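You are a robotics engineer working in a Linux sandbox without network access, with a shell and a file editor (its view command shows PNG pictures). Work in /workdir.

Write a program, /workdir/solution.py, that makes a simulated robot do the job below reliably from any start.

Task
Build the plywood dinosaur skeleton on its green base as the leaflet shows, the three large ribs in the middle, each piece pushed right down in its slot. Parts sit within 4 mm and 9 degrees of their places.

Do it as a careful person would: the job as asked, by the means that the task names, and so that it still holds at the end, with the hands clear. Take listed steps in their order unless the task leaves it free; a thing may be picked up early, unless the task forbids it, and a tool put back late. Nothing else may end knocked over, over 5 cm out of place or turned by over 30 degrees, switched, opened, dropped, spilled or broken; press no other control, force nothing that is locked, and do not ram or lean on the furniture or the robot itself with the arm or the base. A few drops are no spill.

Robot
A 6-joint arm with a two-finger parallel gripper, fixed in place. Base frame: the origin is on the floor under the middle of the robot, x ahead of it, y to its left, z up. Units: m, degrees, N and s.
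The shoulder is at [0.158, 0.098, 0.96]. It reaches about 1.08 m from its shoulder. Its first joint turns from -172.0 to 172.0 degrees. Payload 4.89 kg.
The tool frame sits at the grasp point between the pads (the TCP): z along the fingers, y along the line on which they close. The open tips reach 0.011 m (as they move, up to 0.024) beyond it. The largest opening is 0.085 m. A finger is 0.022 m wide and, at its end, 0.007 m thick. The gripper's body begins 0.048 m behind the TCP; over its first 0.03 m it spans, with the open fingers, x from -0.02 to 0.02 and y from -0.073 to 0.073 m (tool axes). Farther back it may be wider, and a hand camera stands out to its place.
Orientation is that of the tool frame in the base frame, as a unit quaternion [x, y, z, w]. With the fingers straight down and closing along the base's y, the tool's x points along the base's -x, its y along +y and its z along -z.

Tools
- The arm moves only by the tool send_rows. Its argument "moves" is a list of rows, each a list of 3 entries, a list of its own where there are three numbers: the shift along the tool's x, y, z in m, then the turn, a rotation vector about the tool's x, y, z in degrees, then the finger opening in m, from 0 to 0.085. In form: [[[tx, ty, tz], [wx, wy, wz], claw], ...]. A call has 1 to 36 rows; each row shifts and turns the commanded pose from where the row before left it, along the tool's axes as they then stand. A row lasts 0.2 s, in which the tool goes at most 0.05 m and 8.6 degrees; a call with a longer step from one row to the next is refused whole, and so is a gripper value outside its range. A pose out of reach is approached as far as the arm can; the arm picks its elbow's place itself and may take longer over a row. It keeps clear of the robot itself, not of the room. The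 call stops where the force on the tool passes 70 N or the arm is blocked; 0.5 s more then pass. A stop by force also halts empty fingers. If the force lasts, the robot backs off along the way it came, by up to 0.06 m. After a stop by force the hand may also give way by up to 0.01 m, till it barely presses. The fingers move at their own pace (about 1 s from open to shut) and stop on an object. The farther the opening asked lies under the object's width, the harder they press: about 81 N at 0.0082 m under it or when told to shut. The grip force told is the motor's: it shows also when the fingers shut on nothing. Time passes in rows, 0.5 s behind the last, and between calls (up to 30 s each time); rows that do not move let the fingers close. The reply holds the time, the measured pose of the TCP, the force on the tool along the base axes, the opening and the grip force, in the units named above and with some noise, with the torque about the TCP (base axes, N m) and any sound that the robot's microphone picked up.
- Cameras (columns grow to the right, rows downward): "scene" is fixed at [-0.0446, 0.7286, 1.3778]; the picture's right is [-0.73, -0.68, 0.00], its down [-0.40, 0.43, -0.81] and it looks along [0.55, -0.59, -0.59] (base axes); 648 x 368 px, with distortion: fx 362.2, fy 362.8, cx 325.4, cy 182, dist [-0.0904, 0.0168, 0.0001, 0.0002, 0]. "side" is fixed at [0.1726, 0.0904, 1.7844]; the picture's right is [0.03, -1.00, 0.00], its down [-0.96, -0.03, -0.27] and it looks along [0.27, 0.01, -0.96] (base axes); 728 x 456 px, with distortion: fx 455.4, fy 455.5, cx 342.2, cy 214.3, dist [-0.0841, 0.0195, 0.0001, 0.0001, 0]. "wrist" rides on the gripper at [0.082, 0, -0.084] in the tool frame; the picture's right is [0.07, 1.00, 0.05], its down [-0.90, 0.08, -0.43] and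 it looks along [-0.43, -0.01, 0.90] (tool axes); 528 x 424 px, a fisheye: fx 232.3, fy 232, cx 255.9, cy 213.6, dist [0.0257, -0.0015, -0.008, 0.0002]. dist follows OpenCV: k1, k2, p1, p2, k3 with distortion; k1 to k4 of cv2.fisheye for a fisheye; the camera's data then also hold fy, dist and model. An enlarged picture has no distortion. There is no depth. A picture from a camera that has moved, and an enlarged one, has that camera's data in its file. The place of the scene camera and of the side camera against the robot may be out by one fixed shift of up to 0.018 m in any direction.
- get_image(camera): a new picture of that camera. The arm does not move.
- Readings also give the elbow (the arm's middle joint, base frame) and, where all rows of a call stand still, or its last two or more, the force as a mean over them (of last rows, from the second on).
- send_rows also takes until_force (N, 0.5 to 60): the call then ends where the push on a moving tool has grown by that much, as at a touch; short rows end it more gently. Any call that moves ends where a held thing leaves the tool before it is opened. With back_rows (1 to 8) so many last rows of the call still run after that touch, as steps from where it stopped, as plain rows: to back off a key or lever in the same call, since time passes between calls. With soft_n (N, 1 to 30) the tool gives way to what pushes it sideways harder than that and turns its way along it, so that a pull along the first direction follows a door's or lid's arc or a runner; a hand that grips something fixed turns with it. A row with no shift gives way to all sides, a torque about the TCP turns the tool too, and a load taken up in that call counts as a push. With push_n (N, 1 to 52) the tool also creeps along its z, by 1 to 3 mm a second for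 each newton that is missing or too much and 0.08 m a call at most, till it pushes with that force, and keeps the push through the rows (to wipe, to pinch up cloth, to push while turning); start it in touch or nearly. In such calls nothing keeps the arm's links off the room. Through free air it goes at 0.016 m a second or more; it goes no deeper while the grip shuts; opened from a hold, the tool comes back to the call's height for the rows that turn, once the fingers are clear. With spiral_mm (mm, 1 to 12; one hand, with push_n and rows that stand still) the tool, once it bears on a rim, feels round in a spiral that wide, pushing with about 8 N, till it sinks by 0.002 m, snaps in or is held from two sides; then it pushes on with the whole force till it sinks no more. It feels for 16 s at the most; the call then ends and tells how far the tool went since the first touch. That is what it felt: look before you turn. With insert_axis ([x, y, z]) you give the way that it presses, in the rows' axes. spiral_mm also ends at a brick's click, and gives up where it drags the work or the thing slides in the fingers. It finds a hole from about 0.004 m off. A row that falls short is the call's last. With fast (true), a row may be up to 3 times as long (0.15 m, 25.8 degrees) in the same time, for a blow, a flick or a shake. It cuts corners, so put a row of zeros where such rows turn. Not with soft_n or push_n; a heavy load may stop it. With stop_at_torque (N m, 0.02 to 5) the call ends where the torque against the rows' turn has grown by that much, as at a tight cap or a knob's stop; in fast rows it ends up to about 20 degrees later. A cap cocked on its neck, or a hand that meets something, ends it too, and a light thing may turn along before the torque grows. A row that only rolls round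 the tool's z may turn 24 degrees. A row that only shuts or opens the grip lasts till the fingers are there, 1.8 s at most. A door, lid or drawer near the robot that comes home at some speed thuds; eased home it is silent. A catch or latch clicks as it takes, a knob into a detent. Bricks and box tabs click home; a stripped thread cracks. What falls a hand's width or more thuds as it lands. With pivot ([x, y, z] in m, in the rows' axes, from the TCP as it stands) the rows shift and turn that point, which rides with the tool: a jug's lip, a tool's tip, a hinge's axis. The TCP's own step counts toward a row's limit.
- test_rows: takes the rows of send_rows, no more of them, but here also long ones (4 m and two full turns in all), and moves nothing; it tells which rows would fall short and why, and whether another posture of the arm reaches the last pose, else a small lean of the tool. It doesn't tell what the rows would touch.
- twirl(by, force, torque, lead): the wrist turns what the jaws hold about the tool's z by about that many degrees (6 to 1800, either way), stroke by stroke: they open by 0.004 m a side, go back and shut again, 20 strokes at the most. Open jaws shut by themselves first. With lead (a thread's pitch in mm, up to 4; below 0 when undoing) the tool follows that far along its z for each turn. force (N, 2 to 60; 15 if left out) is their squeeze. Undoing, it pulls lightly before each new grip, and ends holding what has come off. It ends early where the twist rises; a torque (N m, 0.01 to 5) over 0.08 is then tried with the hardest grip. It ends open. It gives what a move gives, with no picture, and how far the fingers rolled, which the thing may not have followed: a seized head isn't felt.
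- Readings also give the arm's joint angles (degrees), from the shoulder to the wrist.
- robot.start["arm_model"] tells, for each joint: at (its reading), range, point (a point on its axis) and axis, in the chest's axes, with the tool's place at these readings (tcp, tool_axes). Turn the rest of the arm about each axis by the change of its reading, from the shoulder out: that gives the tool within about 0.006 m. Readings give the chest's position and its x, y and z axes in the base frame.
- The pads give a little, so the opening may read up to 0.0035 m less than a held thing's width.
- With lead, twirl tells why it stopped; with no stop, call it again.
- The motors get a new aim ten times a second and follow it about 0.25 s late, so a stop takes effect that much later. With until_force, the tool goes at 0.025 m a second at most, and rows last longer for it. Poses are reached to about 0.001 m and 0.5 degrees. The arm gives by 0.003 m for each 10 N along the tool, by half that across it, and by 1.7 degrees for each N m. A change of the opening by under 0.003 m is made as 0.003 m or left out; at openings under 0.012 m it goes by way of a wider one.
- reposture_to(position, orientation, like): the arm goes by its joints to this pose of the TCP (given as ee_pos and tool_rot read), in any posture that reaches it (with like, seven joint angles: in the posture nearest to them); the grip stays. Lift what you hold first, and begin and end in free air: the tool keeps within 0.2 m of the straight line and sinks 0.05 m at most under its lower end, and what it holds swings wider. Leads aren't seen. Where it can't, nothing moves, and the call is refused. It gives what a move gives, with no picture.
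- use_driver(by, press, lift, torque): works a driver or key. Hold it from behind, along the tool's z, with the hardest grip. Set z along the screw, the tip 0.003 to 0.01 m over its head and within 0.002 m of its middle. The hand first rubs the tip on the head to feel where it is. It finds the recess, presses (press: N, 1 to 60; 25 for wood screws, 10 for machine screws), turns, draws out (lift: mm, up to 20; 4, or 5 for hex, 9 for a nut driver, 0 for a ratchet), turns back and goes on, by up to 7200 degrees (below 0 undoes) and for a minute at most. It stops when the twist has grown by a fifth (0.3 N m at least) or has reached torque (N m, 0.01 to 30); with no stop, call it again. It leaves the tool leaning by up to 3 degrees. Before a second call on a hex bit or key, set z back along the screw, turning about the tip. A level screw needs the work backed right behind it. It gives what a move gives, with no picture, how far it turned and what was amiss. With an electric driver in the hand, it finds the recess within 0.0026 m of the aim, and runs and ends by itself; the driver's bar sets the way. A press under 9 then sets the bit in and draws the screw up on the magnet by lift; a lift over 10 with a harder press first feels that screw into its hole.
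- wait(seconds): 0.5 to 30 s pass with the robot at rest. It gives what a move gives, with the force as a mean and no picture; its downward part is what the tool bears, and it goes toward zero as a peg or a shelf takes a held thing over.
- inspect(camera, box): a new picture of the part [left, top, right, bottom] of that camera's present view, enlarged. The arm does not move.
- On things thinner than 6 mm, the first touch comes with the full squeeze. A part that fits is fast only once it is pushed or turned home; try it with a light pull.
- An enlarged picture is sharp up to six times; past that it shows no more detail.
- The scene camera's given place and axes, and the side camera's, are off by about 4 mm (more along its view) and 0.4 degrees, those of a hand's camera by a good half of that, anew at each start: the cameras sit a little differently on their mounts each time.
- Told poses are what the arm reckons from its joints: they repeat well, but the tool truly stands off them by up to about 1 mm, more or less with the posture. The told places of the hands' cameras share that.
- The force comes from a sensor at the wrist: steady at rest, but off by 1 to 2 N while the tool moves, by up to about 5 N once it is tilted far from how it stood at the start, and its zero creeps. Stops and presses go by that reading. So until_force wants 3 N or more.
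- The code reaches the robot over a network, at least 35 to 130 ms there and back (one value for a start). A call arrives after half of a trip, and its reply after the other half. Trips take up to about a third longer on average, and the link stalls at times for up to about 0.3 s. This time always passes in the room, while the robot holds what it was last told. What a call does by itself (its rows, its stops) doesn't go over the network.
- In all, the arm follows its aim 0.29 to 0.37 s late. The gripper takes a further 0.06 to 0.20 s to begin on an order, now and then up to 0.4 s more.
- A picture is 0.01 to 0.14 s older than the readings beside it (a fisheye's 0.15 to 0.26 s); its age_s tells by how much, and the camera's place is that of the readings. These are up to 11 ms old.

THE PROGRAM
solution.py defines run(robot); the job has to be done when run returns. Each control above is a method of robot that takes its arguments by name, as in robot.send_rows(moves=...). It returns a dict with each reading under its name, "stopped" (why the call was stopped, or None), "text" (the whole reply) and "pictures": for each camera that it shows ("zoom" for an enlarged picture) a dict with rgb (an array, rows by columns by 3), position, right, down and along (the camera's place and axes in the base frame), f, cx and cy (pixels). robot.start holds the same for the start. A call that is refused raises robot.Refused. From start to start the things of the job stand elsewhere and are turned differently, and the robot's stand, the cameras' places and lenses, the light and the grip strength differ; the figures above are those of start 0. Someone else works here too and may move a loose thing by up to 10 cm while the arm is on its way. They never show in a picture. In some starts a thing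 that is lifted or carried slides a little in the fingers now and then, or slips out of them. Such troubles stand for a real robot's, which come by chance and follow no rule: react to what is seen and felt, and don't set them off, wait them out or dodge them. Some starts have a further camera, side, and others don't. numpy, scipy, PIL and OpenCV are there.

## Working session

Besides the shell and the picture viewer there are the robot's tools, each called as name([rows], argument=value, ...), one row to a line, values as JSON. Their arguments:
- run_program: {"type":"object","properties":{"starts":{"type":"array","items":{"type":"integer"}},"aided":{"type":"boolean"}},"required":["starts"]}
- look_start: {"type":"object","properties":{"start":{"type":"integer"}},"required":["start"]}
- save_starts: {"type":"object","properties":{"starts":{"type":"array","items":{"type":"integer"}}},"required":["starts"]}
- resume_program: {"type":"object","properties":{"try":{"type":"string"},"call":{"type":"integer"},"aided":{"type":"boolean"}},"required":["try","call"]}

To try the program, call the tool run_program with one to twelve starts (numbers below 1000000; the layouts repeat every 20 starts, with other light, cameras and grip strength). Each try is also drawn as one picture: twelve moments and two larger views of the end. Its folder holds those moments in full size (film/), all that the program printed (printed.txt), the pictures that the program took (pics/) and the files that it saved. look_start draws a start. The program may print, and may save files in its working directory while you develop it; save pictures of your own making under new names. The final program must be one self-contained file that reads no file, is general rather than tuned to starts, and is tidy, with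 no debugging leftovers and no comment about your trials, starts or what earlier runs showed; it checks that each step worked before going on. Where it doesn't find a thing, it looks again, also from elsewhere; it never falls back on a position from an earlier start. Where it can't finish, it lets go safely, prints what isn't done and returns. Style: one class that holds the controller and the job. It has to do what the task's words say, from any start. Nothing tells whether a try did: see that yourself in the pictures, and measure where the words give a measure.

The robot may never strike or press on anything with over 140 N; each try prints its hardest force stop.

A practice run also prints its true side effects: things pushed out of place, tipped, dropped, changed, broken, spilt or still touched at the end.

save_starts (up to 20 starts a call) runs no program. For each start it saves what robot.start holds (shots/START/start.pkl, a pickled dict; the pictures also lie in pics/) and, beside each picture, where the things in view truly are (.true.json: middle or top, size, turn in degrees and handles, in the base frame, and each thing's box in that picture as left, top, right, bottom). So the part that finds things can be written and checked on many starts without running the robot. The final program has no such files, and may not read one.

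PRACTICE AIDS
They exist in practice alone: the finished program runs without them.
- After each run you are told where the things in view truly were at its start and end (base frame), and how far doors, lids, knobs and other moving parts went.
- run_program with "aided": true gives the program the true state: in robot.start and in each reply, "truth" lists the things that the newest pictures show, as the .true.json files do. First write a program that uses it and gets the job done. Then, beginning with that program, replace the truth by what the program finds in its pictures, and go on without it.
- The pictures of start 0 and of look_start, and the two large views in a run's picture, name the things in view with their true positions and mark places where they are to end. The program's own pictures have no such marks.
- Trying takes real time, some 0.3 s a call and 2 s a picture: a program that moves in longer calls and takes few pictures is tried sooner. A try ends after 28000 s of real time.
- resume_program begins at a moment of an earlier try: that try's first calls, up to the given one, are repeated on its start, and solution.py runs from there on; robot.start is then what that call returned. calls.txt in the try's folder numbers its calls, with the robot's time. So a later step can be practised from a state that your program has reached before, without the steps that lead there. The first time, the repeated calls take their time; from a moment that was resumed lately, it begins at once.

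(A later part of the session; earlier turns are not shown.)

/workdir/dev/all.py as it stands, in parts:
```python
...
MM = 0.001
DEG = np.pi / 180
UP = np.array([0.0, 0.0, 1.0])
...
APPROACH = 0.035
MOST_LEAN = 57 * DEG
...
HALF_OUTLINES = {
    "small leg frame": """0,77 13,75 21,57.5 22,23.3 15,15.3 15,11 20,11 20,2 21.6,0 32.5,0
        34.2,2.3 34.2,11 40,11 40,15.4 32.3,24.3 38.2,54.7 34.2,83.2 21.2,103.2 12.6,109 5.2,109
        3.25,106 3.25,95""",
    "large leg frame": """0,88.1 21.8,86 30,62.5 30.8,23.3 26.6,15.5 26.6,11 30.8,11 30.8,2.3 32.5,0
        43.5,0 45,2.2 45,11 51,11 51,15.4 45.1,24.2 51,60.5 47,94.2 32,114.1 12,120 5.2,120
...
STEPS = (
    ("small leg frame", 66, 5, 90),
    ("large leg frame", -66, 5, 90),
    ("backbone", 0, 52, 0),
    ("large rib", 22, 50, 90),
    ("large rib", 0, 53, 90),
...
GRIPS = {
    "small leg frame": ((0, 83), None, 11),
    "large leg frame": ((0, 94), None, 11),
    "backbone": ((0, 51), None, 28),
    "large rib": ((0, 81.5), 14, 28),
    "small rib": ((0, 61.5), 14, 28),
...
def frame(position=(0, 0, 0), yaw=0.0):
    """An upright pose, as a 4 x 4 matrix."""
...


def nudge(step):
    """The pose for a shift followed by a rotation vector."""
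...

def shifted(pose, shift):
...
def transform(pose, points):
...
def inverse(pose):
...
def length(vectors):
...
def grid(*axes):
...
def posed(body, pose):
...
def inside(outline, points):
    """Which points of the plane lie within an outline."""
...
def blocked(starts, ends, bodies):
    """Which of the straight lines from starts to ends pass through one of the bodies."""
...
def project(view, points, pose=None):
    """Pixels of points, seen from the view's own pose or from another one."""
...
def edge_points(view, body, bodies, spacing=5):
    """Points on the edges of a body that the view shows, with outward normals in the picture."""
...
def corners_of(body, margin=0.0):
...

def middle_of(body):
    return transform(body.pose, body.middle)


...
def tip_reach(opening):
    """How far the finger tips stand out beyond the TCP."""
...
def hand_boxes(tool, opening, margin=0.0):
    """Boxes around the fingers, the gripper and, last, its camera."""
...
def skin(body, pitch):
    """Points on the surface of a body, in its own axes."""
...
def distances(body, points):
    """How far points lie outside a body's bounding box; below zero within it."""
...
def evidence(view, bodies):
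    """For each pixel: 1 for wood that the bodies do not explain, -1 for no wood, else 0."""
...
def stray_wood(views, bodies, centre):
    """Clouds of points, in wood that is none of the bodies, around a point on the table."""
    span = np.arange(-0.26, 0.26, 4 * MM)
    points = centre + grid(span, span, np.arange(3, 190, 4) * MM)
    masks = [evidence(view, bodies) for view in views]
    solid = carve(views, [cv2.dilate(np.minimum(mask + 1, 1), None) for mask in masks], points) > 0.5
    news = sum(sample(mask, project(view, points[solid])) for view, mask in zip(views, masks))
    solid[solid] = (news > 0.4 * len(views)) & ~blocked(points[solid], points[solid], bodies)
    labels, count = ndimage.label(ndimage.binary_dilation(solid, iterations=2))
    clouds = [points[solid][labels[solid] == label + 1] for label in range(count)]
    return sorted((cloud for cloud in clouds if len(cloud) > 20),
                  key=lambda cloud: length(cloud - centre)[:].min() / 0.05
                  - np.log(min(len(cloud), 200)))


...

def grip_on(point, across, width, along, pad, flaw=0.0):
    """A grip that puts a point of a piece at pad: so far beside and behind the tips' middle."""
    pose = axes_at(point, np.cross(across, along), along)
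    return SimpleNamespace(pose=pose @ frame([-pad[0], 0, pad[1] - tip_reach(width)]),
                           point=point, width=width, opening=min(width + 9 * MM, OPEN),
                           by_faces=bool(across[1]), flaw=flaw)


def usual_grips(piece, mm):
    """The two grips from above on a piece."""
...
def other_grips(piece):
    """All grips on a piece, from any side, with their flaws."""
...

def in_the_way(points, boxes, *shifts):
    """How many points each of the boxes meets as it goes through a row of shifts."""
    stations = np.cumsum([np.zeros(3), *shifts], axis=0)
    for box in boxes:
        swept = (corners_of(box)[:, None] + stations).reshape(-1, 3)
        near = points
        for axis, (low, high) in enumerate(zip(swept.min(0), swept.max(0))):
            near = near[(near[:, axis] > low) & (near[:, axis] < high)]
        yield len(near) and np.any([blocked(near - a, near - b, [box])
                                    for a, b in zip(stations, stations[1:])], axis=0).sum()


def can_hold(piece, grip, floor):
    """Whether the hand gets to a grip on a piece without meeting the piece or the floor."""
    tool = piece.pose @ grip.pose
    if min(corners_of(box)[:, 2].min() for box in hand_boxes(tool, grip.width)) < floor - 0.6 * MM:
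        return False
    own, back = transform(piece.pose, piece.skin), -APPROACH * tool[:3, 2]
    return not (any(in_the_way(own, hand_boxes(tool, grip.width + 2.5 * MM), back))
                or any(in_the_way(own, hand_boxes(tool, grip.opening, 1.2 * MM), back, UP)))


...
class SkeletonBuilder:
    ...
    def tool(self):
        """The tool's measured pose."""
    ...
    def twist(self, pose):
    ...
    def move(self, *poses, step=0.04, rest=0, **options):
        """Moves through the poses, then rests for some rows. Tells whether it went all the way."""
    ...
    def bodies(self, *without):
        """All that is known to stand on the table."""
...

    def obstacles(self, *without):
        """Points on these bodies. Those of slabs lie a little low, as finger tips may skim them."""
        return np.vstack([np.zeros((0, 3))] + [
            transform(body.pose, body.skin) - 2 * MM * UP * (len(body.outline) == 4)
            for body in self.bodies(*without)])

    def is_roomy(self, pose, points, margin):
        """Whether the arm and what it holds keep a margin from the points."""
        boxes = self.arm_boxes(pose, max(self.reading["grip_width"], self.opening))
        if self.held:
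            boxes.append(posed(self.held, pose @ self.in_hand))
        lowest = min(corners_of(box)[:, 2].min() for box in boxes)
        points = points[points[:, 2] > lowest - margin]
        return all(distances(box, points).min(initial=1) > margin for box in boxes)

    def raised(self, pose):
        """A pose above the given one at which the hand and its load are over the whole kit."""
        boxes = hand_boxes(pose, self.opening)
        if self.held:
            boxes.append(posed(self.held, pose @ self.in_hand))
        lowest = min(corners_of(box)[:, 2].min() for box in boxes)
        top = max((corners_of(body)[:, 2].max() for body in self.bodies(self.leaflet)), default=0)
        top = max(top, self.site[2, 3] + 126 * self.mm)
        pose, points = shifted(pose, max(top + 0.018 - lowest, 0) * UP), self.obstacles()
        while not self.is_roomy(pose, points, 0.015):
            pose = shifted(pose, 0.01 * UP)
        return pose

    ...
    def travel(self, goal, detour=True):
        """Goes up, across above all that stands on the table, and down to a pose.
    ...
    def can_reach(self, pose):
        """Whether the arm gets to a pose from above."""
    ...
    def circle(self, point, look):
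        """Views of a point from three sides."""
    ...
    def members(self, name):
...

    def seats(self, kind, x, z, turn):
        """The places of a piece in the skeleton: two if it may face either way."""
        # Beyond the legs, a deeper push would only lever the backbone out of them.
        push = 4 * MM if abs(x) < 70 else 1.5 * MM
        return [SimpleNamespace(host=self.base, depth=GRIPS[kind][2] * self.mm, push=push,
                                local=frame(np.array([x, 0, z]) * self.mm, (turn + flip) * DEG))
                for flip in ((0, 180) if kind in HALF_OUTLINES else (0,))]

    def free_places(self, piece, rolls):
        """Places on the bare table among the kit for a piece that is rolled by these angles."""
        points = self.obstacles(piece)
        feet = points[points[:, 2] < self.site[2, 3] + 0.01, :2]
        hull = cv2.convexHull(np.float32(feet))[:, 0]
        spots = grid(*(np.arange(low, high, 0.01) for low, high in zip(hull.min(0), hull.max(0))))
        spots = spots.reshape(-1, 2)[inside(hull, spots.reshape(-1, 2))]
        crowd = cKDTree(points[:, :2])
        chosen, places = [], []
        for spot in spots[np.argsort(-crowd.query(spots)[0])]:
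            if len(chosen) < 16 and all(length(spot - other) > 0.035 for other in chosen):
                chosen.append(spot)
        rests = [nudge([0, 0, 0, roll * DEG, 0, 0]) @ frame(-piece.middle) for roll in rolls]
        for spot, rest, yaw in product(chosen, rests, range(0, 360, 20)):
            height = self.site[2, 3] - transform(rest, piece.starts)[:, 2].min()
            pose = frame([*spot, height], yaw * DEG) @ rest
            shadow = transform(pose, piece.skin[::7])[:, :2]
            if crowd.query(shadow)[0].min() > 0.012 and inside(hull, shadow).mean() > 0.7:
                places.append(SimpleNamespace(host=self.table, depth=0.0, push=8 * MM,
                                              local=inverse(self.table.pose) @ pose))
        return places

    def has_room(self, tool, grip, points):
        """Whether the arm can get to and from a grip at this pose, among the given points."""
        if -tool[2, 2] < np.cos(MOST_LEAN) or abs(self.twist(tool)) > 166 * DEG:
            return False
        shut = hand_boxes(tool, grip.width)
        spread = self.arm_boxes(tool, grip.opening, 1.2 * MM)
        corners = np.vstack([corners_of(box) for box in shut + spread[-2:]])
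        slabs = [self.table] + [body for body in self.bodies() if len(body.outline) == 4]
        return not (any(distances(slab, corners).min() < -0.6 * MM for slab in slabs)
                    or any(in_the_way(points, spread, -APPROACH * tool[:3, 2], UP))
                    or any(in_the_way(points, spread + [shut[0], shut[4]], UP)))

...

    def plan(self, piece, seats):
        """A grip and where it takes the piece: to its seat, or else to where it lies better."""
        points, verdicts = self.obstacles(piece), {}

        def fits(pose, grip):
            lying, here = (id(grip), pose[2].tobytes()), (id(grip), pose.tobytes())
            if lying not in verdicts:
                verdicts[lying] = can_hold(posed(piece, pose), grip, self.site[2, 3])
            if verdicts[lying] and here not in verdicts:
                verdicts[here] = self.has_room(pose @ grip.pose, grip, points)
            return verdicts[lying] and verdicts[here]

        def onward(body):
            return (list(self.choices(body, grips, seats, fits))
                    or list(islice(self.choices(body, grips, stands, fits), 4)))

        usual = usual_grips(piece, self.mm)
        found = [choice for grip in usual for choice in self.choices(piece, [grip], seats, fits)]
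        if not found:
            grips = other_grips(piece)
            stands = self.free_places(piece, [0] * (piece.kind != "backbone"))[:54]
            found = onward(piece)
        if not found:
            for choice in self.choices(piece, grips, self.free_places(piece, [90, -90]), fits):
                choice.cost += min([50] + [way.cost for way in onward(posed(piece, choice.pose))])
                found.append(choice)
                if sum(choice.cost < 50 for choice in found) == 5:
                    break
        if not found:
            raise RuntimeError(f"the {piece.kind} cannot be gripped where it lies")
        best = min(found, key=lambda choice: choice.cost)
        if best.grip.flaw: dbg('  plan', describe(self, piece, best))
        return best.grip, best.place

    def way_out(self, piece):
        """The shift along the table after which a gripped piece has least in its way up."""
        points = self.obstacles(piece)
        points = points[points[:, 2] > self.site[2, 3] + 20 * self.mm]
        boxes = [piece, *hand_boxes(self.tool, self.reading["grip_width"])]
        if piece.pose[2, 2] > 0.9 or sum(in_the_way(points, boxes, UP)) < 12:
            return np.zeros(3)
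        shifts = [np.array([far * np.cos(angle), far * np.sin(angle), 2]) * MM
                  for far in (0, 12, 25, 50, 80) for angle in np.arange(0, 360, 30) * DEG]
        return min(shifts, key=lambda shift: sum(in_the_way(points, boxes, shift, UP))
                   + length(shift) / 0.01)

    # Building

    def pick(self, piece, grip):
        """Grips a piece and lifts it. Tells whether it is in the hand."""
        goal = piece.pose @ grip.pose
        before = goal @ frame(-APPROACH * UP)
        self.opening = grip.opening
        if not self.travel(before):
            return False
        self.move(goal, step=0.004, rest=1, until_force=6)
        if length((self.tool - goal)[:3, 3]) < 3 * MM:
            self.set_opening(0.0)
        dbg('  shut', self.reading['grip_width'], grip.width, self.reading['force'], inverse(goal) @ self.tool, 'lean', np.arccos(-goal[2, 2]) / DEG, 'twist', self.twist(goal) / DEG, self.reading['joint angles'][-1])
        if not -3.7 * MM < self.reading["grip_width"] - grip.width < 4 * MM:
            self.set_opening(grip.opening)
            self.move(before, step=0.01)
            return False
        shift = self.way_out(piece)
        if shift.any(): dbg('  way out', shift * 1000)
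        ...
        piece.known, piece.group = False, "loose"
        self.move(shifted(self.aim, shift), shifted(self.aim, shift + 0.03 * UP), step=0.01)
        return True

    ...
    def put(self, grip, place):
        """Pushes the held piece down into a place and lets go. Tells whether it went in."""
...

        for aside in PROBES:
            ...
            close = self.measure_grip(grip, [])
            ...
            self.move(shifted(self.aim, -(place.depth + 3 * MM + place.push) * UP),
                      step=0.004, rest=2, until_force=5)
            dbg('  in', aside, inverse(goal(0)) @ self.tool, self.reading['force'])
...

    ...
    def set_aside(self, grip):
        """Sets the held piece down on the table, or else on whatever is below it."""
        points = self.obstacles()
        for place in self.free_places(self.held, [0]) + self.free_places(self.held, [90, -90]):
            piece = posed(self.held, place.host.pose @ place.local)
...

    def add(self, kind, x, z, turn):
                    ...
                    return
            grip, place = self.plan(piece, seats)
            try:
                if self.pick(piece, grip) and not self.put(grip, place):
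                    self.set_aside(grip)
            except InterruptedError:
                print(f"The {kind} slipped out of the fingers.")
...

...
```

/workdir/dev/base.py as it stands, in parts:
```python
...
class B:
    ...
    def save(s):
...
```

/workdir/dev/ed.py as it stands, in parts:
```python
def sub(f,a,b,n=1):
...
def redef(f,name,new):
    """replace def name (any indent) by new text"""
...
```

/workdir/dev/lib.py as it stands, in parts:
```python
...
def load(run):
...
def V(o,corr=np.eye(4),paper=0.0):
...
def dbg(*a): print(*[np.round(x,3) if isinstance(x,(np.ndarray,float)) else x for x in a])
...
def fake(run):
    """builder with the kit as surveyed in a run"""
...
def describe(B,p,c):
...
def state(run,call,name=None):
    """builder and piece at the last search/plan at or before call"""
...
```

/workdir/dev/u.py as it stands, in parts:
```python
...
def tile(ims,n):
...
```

resume_program(try="018_start2", call=69, aided=true)

```text
start 2: the program ran to its end; ended at 165 s after 17 calls; force stops 0; side effects: dn fore is still touched; picture: runs/019_start2/film.png
truly, at the start (base frame, m): small leg frame middle [0.257, 0.614, 0.795], turned 135.0 degrees; large leg frame middle [0.297, 0.654, 0.8], turned 135.0 degrees; large rib middle [0.647, 0.156, 0.789], turned 118.0 degrees; large rib middle [0.689, 0.076, 0.789], turned 118.0 degrees; large rib middle [0.718, 0.142, 0.789], turned 118.0 degrees; small rib middle [0.597, 0.13, 0.78], turned 118.0 degrees; small rib middle [0.639, 0.049, 0.78], turned 118.0 degrees; tail bone middle [0.539, 0.118, 0.764], turned 118.0 degrees; tail bone middle [0.568, 0.063, 0.764], turned 118.0 degrees; tail bone middle [0.597, 0.008, 0.764], turned 118.0 degrees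; neck frill middle [0.217, 0.574, 0.781], turned 135.0 degrees; horn piece middle [0.218, 0.493, 0.77], turned 135.0 degrees; dinosaur skull middle [0.092, 0.523, 0.76], turned 134.0 degrees; dinosaur backbone middle [0.347, 0.246, 0.786], turned -61.0 degrees; skeleton base middle [0.439, 0.359, 0.745], turned -67.0 degrees; leaflet middle [0.621, 0.518, 0.879], turned -52.0 degrees
truly, at the end (base frame, m): small leg frame middle [0.413, 0.416, 0.794], turned 24.0 degrees; large leg frame middle [0.289, 0.65, 0.8], turned 135.0 degrees; large rib middle [0.647, 0.156, 0.789], turned 118.0 degrees; large rib middle [0.689, 0.076, 0.789], turned 118.0 degrees; large rib middle [0.718, 0.142, 0.789], turned 118.0 degrees; small rib middle [0.597, 0.13, 0.78], turned 118.0 degrees; small rib middle [0.639, 0.049, 0.78], turned 118.0 degrees; tail bone middle [0.539, 0.118, 0.764], turned 118.0 degrees; tail bone middle [0.568, 0.063, 0.764], turned 118.0 degrees; tail bone middle [0.597, 0.008, 0.764], turned 118.0 degrees; neck frill middle [0.21, 0.57, 0.781], turned 135.0 degrees; horn piece middle [0.211, 0.488, 0.77], turned 135.0 degrees; dinosaur skull middle [0.092, 0.523, 0.76], turned 134.0 degrees; dinosaur backbone middle [0.347, 0.246, 0.786], turned -61.0 degrees; skeleton base middle [0.439, 0.359, 0.745], turned -66.0 degrees; backbone holder middle [0.347, 0.247, 0.777], turned -61.0 degrees
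start [0.4126, 0.419, 0.8124] [-2.9, -1.9, 2.7] [-2.98, -1.69, 2.61] [0.47, -0.3, 0.29] None []
0 [0.4124, 0.4191, 0.8112] [-3.4, -1.9, 3.3] [-3.4, -1.95, 2.81] [0.52, -0.34, 0.32] None []
1 [0.4125, 0.4191, 0.8102] [-3.5, -1.8, 2.9] [-3.63, -1.74, 3.08] [0.48, -0.36, 0.32] None []
2 [0.4124, 0.419, 0.8082] [-3.2, -1.2, 3.3] [-3.11, -1.43, 3.12] [0.45, -0.32, 0.3] None []
3 [0.4123, 0.4193, 0.8078] [-3.2, -1.3, 3.4] [-3.5, -0.89, 5.09] [0.52, -0.33, 0.3] None []
[('small leg frame', [0.414, 0.416, 0.803], 24.0, 0), ('skeleton base', [0.439, 0.359, 0.745], -67.0, 0)]
4 [0.4126, 0.4196, 0.8066] [-2.8, -1.1, 2.6] [-3.14, -1.2, 2.65] [0.38, -0.34, 0.3] None []
5 [0.4126, 0.4196, 0.8045] [-2.6, -1.5, 2.3] [-2.44, -1.77, 2.61] [0.46, -0.37, 0.33] None []
[('small leg frame', [0.414, 0.416, 0.799], 24.0, 0), ('skeleton base', [0.439, 0.359, 0.745], -66.0, 0)]
6 [0.4127, 0.4197, 0.8036] [-3.0, -2.4, 2.6] [-2.93, -2.17, 2.59] [0.52, -0.34, 0.33] None []
7 [0.4125, 0.4194, 0.8025] [-3.5, -2.1, 2.5] [-3.21, -2.09, 2.37] [0.49, -0.38, 0.34] None []
8 [0.4125, 0.4196, 0.8016] [-3.5, -1.8, 2.3] [-3.26, -1.7, 2.38] [0.43, -0.36, 0.33] None []
9 [0.4126, 0.4196, 0.8006] [-3.4, -1.7, 2.2] [-3.59, -1.71, 2.34] [0.41, -0.36, 0.33] None []
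10 [0.4125, 0.4192, 0.7993] [-2.4, 0.2, 3.6] [-2.23, -0.23, 3.49] [0.45, -0.33, 0.27] None []
11 [0.4124, 0.4194, 0.7992] [-3.5, -1.8, 8.5] [-3.27, -1.81, 8.19] [0.36, -0.38, 0.26] None []
12 [0.4124, 0.4196, 0.7992] [-2.8, -2.4, 10.0] [-3.55, -2.8, 11.31] [0.36, -0.33, 0.27] None []
[('small leg frame', [0.413, 0.416, 0.794], 24.0, 0), ('skeleton base', [0.439, 0.359, 0.745], -66.0, 0)]
```

```bash
cd /workdir/dev && python3 - <<'E'
from ed import *
redef('p_job','seats','''
    def seats(self, kind, x, z, turn):
        """The places of a piece in the skeleton: two if it may face either way."""
        # Beyond the legs, a deeper push would only lever the backbone out of them.
        push, force = (4 * MM, 12) if abs(x) < 70 else (1.5 * MM, 7)
        return [SimpleNamespace(host=self.base, depth=GRIPS[kind][2] * self.mm, push=push,
                                local=frame(np.array([x, 0, z]) * self.mm, (turn + flip) * DEG),
                                force=force)
                for flip in ((0, 180) if kind in HALF_OUTLINES else (0,))]
''')
redef('p_job','free_places','''
    def free_places(self, piece, rests):
        """Places for a piece in these attitudes: on the table among the kit, then on a holder."""
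        points = self.obstacles(piece)
        supports = [(self.site[2, 3], points[points[:, 2] < self.site[2, 3] + 0.01])]
        supports += [(corners_of(body)[:, 2].max(), corners_of(body, -0.01))
                     for body in self.bodies() if body.tint == "black"]
        places = []
        for level, extent in supports:
            hull = cv2.convexHull(np.float32(extent[:, :2]))[:, 0]
            crowd = cKDTree(points[points[:, 2] > level, :2])
            spots = grid(*map(np.arange, hull.min(0), hull.max(0), (0.01, 0.01))).reshape(-1, 2)
            spots, chosen = spots[inside(hull, spots)], []
            for spot in spots[np.argsort(-crowd.query(spots)[0])]:
                if len(chosen) < 16 and all(length(spot - other) > 0.035 for other in chosen):
                    chosen.append(spot)
            for spot, rest, yaw in product(chosen, rests, range(0, 360, 15)):
                rest = rest @ frame(-piece.middle)
                height = level - transform(rest, piece.starts)[:, 2].min()
                pose = frame([*spot, height], yaw * DEG) @ rest
                shadow = transform(pose, piece.skin[::7])[:, :2]
                core = shadow[length(shadow - spot) < 0.06]
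                if crowd.query(shadow)[0].min() > 0.012 and inside(hull, core).mean() > 0.8:
                    places.append(SimpleNamespace(host=self.table, depth=0.0, push=6 * MM, force=5,
                                                  local=inverse(self.table.pose) @ pose))
        return places
''')
redef('p_job','choices','''
    def choices(self, piece, grips, places, points, verdicts):
        """The places that a piece can be brought to among points, each with the best grip."""
        def passes(test, key, *arguments):
            key = test.__name__, id(grip), key.tobytes()
            if key not in verdicts:
                verdicts[key] = test(*arguments)
            return verdicts[key]

        def fits(pose):
            return (passes(can_hold, pose[2], posed(piece, pose), grip, self.site[2, 3])
                    and passes(self.has_room, pose, pose @ grip.pose, grip, points))

        def reaches(pose):
            return passes(self.can_reach, pose, pose @ grip.pose)

        alongs = np.array([grip.pose[:3, 2] for grip in grips])
        flaws = np.array([grip.flaw for grip in grips])
        for place in places:
            start, end = ends = np.array([piece.pose, place.host.pose @ place.local])
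            leans = np.arccos(np.clip(-alongs @ ends[:, 2, :3].T, -1, 1))
            costs = flaws + ((leans / (25 * DEG)) ** 2).sum(1)
            usable = np.flatnonzero((leans.max(1) < MOST_LEAN) & np.isfinite(flaws))
            for index in usable[np.argsort(costs[usable])]:
                grip = grips[index]
                if not fits(start) or fits(end) and not reaches(start):
                    flaws[index] = np.inf
                elif fits(end) and reaches(end):
                    twists = [self.twist(tool) for tool in ends @ grip.pose]
                    yield SimpleNamespace(grip=grip, place=place, pose=end,
                                          cost=costs[index] + length(twists) / 3)
                    break
''')
redef('p_job','plan','''
    def plan(self, piece, seats):
        """A grip and where it takes the piece: to its seat, or else to where it lies better."""
        points, verdicts = self.obstacles(piece), {}

        def ways(body, grips, places, count=None):
            return islice(self.choices(body, grips, places, points, verdicts), count)

        def onward(body):
            return list(ways(body, grips, seats)) or list(ways(body, grips, stands, 4))

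        def by_lying():
            for way in ways(piece, grips, self.free_places(piece, LYING)):
                costs = [later.cost for later in onward(posed(piece, way.pose))]
                if costs:
                    way.cost += min(costs)
                    yield way

        usual = usual_grips(piece, self.mm)
        found = [way for grip in usual for way in ways(piece, [grip], seats)]
        if not found:
            grips = other_grips(piece)
            stands = [] if piece.kind == "backbone" else self.free_places(piece, STANDING)[:72]
            found = (onward(piece) or list(islice(by_lying(), 5))
                     or list(ways(piece, grips, self.free_places(piece, tipping(piece))[:200], 12)))
        if not found:
            raise RuntimeError(f"the {piece.kind} cannot be gripped where it lies")
        best = min(found, key=lambda way: way.cost)
        if best.grip.flaw: dbg('  plan', describe(self, piece, best))
        return best.grip, best.place
''')
redef('p_job','way_out','''
    def way_out(self, piece):
        """The shift along the table after which a gripped piece has least in its way up."""
        points = self.obstacles(piece)
        points = points[points[:, 2] > self.site[2, 3] + 20 * self.mm]
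        boxes = [piece, *hand_boxes(self.tool, self.reading["grip_width"])]
        own = transform(piece.pose, piece.skin)
        in_slot = any(distances(slab, own).min() < -1.5 * MM for slab in self.slabs())
        if in_slot or piece.group != "loose" or sum(in_the_way(points, boxes, UP)) < 12:
            return np.zeros(3)
        shifts = [np.array([far * np.cos(angle), far * np.sin(angle), 0]) * MM
                  for far in (0, 12, 25, 50, 80) for angle in np.arange(0, 360, 30) * DEG]
        return min(shifts, key=lambda shift: sum(in_the_way(points, boxes, 3 * MM * UP, shift, UP))
                   + length(shift) / 0.01)
''')
sub('p_job','''        self.move(shifted(self.aim, shift), shifted(self.aim, shift + 0.03 * UP), step=0.01)
''','''        free = shifted(self.aim, 3 * MM * UP)
        self.move(free, shifted(free, shift), shifted(free, shift + 0.027 * UP), step=0.01)
''')
sub('p_job','''        slabs = [self.table] + [body for body in self.bodies() if len(body.outline) == 4]
        return not (any(distances(slab, corners).min() < -0.6 * MM for slab in slabs)
''','''        return not (any(distances(slab, corners).min() < -1.5 * MM for slab in self.slabs())
''')
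sub('m_control','''    def obstacles(self''','''    def slabs(self):
        return [self.table] + [body for body in self.bodies() if len(body.outline) == 4]

    def obstacles(self''')
sub('m_control','''"""Points on these bodies. Those''','''"""Points on the bodies. Those''')
sub('p_job','step=0.004, rest=2, until_force=5)','step=0.003, rest=2, until_force=place.force)')
sub('p_job','''        for place in self.free_places(self.held, [0]) + self.free_places(self.held, [90, -90]):''','''        for place in self.free_places(self.held, STANDING + LYING):''')
sub('e_grips','''    if min(corners_of(box)[:, 2].min() for box in hand_boxes(tool, grip.width)) < floor - 0.6 * MM:
        return False
    own, back = transform(piece.pose, piece.skin), -APPROACH * tool[:3, 2]
''','''    own, back = transform(piece.pose, piece.skin), -APPROACH * tool[:3, 2]
    if lowest(hand_boxes(tool, grip.width)) < min(floor, own[:, 2].min()) - 0.7 * MM:
        return False
''')
sub('c_vision','def middle_of(','''def lowest(bodies):
    return min(corners_of(body)[:, 2].min() for body in bodies)


def middle_of(''')
sub('m_control','''        lowest = min(corners_of(box)[:, 2].min() for box in boxes)
        points = points[points[:, 2] > lowest - margin]''','''        points = points[points[:, 2] > lowest(boxes) - margin]''')
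sub('m_control','''        lowest = min(corners_of(box)[:, 2].min() for box in boxes)
''','')
sub('m_control','top + 0.018 - lowest, 0','top + 0.018 - lowest(boxes), 0')
sub('e_grips','def grip_on(','''def rolled(angle):
    return nudge([0, 0, 0, angle * DEG, 0, 0])


STANDING, LYING = [rolled(0)], [rolled(90), rolled(-90)]


def tipping(piece):
    """Attitudes on the edge that a piece now has lowest, from which it sinks onto a face."""
    x, _, z = piece.pose[2, :3]
    return [rolled(angle) @ nudge([0, 0, 0, 0, np.arctan2(-x, z), 0]) for angle in (45, -45)]


def grip_on(''')
E
cat > t15.py <<'E'
from lib import *
for a in sys.argv[1:]:
    run,call=a.split(':'); B,p=state(run,int(call),'plan'); t=time.time()
    n=len(B.members('skeleton'))-1+sum('lost' in b.kind for b in B.kit); print(a,p.kind,STEPS[n],end=' ')
    try: B.plan(p,B.seats(*STEPS[n]))
    except RuntimeError as e: print(e)
    print(f'   {time.time()-t:.0f}s',flush=True)
E
timeout 570 python3 t15.py 018_start1:274 018_start1:1001 018_start2:735 018_start2:500
```

```text
018_start1:274 large rib ('large rib', 22, 50, 90) the large rib cannot be gripped where it lies
   6s
018_start1:1001 skull ('skull', 149, 84, 0)   plan flat w78 at[-3  8] l47/45 f11.4 c30
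   4s
018_start2:735 backbone ('backbone', 0, 52, 0)   plan seat w77 at[-146   24] l46/56 f14.7 c24
   3s
018_start2:500 backbone ('backbone', 0, 52, 0)   plan flat w36 at[125  32] l27/0 f6.1 c31
   9s
```

```bash
cd /workdir/dev && python3 - <<'E'
from ed import *
redef('p_job','plan','''
    def plan(self, piece, seats):
        """A grip and where it takes the piece: to its seat, or else to where it lies better."""
        points, verdicts = self.obstacles(piece), {}

        def ways(body, grips, places, later=0):
            for way in self.choices(body, grips, places, points, verdicts):
                way.cost += later
                yield way

        def cost(found):
            return min((way.cost for way in found), default=np.inf)

        def onward(body):
            found = list(ways(body, grips, seats))
            return found if cost(found) < 16 else [*found, *islice(ways(body, grips, stands, 3), 4)]

        def by_lying():
            for way in ways(piece, grips, self.free_places(piece, LYING)):
                way.cost += cost(onward(posed(piece, way.pose)))
                if way.cost < np.inf:
                    yield way

        usual = usual_grips(piece, self.mm)
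        found = [way for grip in usual for way in ways(piece, [grip], seats)]
        if not found:
            grips = other_grips(piece)
            stands = [] if piece.kind == "backbone" else self.free_places(piece, STANDING)[:72]
            found = onward(piece)
        if cost(found) > 17:
            found += islice(by_lying(), 12)
        if cost(found) > 24:
            slants = self.free_places(piece, tipping(piece))[:200]
            found += islice(ways(piece, grips, slants, 18), 12)
        best = min(found, key=lambda way: way.cost, default=None)
        if best and best.grip.flaw: dbg('  plan', describe(self, piece, best))
        return best
''')
sub('p_job','''            grip, place = self.plan(piece, seats)
            try:
                if self.pick(piece, grip) and not self.put(grip, place):
                    self.set_aside(grip)
''','''            way = self.plan(piece, seats)
            try:
                if not way:
                    self.draw_out(piece)
                elif self.pick(piece, way.grip) and not self.put(way.grip, way.place):
                    self.set_aside(way.grip)
''')
sub('p_job','''    def pick(self''','''    def draw_out(self, piece):
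        """Sets the finger tips on a piece that cannot be gripped, and draws it toward the open."""
        points = self.obstacles(piece)
        own = transform(piece.pose, piece.skin)
        tall = points[points[:, 2] > own[:, 2].min() + 3 * MM]
        crowd = cKDTree(tall[:, :2])
        shifts = [np.array([far * np.cos(angle), far * np.sin(angle), 0]) * MM
                  for far in (25, 50) for angle in np.arange(0, 360, 20) * DEG]
        shifts.sort(key=lambda shift: sum(in_the_way(tall, [piece], shift)) * MM
                    - np.minimum(crowd.query((own + shift)[::5, :2])[0], 0.05).mean())
        for shift, touch in product(shifts[:12], touches(piece)):
            tools = [shifted(piece.pose @ touch.pose, shift * part) for part in (0, 0.5, 1)]
            if (all(self.has_room(tool, touch, points) for tool in tools)
                    and self.can_reach(tools[0])):
                break
        else:
            raise RuntimeError(f"the {piece.kind} cannot be reached where it lies")
        dbg('  DRAW', shift * 1000, touch.point * 1000, np.arccos(-tools[0][2, 2]) / DEG)
        piece.known, piece.group = False, "loose"
        self.opening = 0.0
        if self.travel(shifted(tools[0], 0.008 * UP)):
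            self.move(shifted(tools[0], -0.004 * UP), step=0.002, until_force=4)
            pressed = shifted(self.aim, -1 * MM * UP)
            self.move(pressed, shifted(pressed, shift), step=0.004, until_force=10)
            self.move(shifted(self.aim, 0.03 * UP))

    def pick(self''')
sub('e_grips','def in_the_way(','''def touches(piece):
    """Ways to set the shut finger tips on top of a piece, the best first."""
    own = transform(piece.pose, piece.skin)
    _, spaced = np.unique(np.round(own / (7 * MM)), axis=0, return_index=True)
    found = []
    for top in own[spaced][~blocked(own[spaced] + MM * UP, own[spaced] + UP, [piece])]:
        for yaw, lean in product(range(0, 360, 30), (0, 25, 50)):
            tool = (frame(top, yaw * DEG) @ nudge([0, 0, 0, 0, (180 - lean) * DEG, 0])
                    @ frame([-10 * MM * bool(lean), 0, -tip_reach(0)]))
            if not any(in_the_way(own - 2.5 * MM * UP, hand_boxes(tool, 0), UP)):
                found.append(SimpleNamespace(
                    pose=inverse(piece.pose) @ tool, width=0.0, opening=0.0, point=transform(inverse(piece.pose), top),
                    flaw=lean / 25 + length((top - own.mean(0))[:2]) / 0.015))
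    return sorted(found, key=lambda touch: touch.flaw)


def in_the_way(''')
E
cat > t15.py <<'E'
from lib import *
for a in sys.argv[1:]:
    run,call=a.split(':'); B,p=state(run,int(call),'plan'); t=time.time()
    n=len(B.members('skeleton'))-1+sum('lost' in b.kind for b in B.kit); print(a,p.kind,STEPS[n],end=' ')
    B.travel=lambda *a:False
    try: B.plan(p,B.seats(*STEPS[n])) or B.draw_out(p)
    except RuntimeError as e: print(e)
    print(f'   {time.time()-t:.0f}s',flush=True)
E
timeout 570 python3 t15.py 018_start1:274 018_start1:1001 018_start2:735 018_start2:500
```

```text
018_start1:274 large rib ('large rib', 22, 50, 90)   DRAW [50.  0.  0.] [-36.037  -2.782  14.706] 0.0
   7s
018_start1:1001 skull ('skull', 149, 84, 0)   plan flat w17 at[-27  22] l1/45 f0.7 c22
   14s
018_start2:735 backbone ('backbone', 0, 52, 0)   plan seat w77 at[-146   24] l46/56 f14.7 c24
   14s
018_start2:500 backbone ('backbone', 0, 52, 0)   plan flat w17 at[123  40] l0/18 f7.5 c27
   14s
```

```bash
cd /workdir/dev; python3 - <<'E'
from ed import *
sub('d_search','''    solid[solid] = (news > 0.4 * len(views)) & ~blocked(points[solid], points[solid], bodies)
''','''    paper = [posed(body, shifted(body.pose, 0.02 * UP)) for body in bodies if body.tint == "white"]
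    solid[solid] = (news > 0.4 * len(views)) & ~blocked(points[solid], points[solid], bodies + paper)
''')
sub('d_search','length(cloud - centre)[:].min()','length(cloud - centre).min()')
E
cat > t16.py <<'E'
# replays searches: cloud from the three glances, then best_pose on each following triple of close-ups
from lib import *
for a in sys.argv[1:]:
    run,call=a.split(':'); call=int(call); B,p=state(run,call,'search'); p.known=False
    L,out=load(run); c0=max(s[0] for s in pickle.load(open(f'../runs/{run}/states.pkl','rb')) if s[0]<=call and s[1]=='search')
    obs=[o for o in out if c0<=o.call<=call]; ims=[]
    for i in range(0,len(obs)-2,3):
        views=[V(o,B.correction,B.paper) for o in obs[i:i+3]]; t=time.time()
        if obs[i].kind=='get_image':
            centre=np.mean([o.tool[:3,3] for o in obs[i:i+3]],0); centre[2]=B.site[2,3]
            clouds=stray_wood(views,B.bodies(),centre); print('clouds',centre.round(3),[(len(c),c.mean(0).round(3).tolist()) for c in clouds],f'{time.time()-t:.0f}s')
            if not ims:
                for v in views:
                    im=v.rgb.astype(np.uint8).copy()
                    for c in clouds:
                        for q in project(v,c): cv2.circle(im,tuple(int(x) for x in q),0,(255,0,255),-1)
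                    ims.append(im)
                ims+=[np.dstack([((evidence(v,B.bodies())+1)*127).astype(np.uint8)]*3) for v in views]
    save('a.png',cv2.resize(tile(ims,3),None,fx=0.75,fy=0.75,interpolation=cv2.INTER_AREA))
E
python3 t16.py 018_start1:243 018_start1:1001
```

```text
clouds [0.443 0.499 0.736] [(107, [0.404, 0.466, 0.766]), (340, [0.439, 0.499, 0.854]), (298, [0.358, 0.591, 0.827]), (216, [0.519, 0.397, 0.823])] 1s
clouds [0.352 0.605 0.736] [(400, [0.288, 0.792, 0.764]), (95, [0.449, 0.652, 0.811]), (55, [0.385, 0.686, 0.889])] 1s
clouds [0.443 0.499 0.736] [(54, [0.471, 0.628, 0.816]), (116, [0.305, 0.743, 0.764])] 1s
```

View /workdir/dev/a.png

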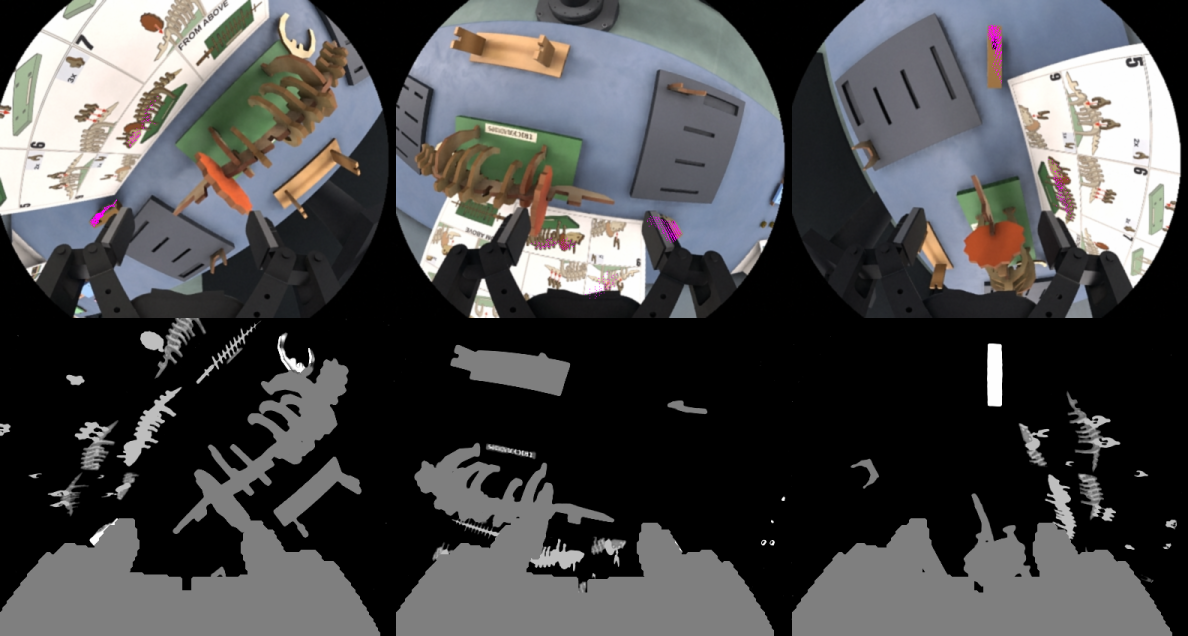

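```bash
cd /workdir/dev && python3 - <<'E'
from lib import *
ims=[]
for run in('018_start1','018_start2','016_start12','016_start13'):
    B=fake(run); L,out=load(run); obs=[o for o in out if o.kind=='get_image' and o.camera=='wrist'][2:12]
    for o in (obs[1],obs[6],obs[9]):
        v=V(o,B.correction); im=v.rgb.astype(np.uint8).copy()
        for q in edge_points(v,B.leaflet,[B.leaflet],3).pixels: cv2.circle(im,tuple(int(x) for x in q),1,(255,0,0),-1)
        ims.append(im)
save('a.png',cv2.resize(tile(ims,3),None,fx=0.65,fy=0.65,interpolation=cv2.INTER_AREA))
E
```

```text
(no output)
```

View /workdir/dev/a.png

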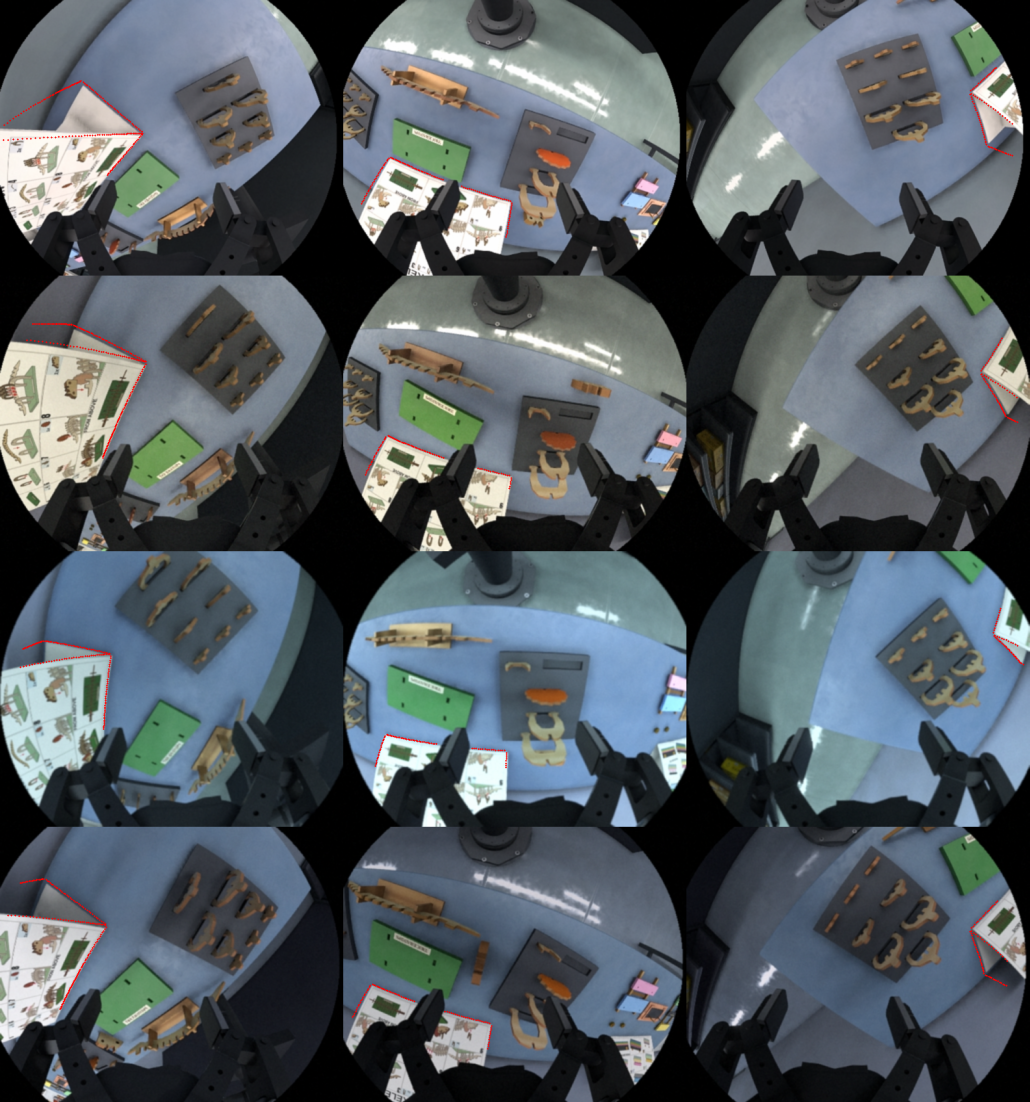

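```bash
cd /workdir && ls && wc -l src/* && cat dev/mk.sh
```

```text
__pycache__
dev
pics
runs
shots
solution.py
src
start0
   32 src/a_head.py
   89 src/b_kit.py
  400 src/c_vision.py
  215 src/d_search.py
  156 src/e_grips.py
  209 src/m_control.py
  183 src/n_find.py
  306 src/p_job.py
 1590 total
#!/bin/bash
# mk.sh [extra files]: builds a dev solution.py with logging
cd /workdir; cat src/[a-z]_*.py "$@" dev/logwrap.py > solution.py; python3 -m py_compile solution.py
```

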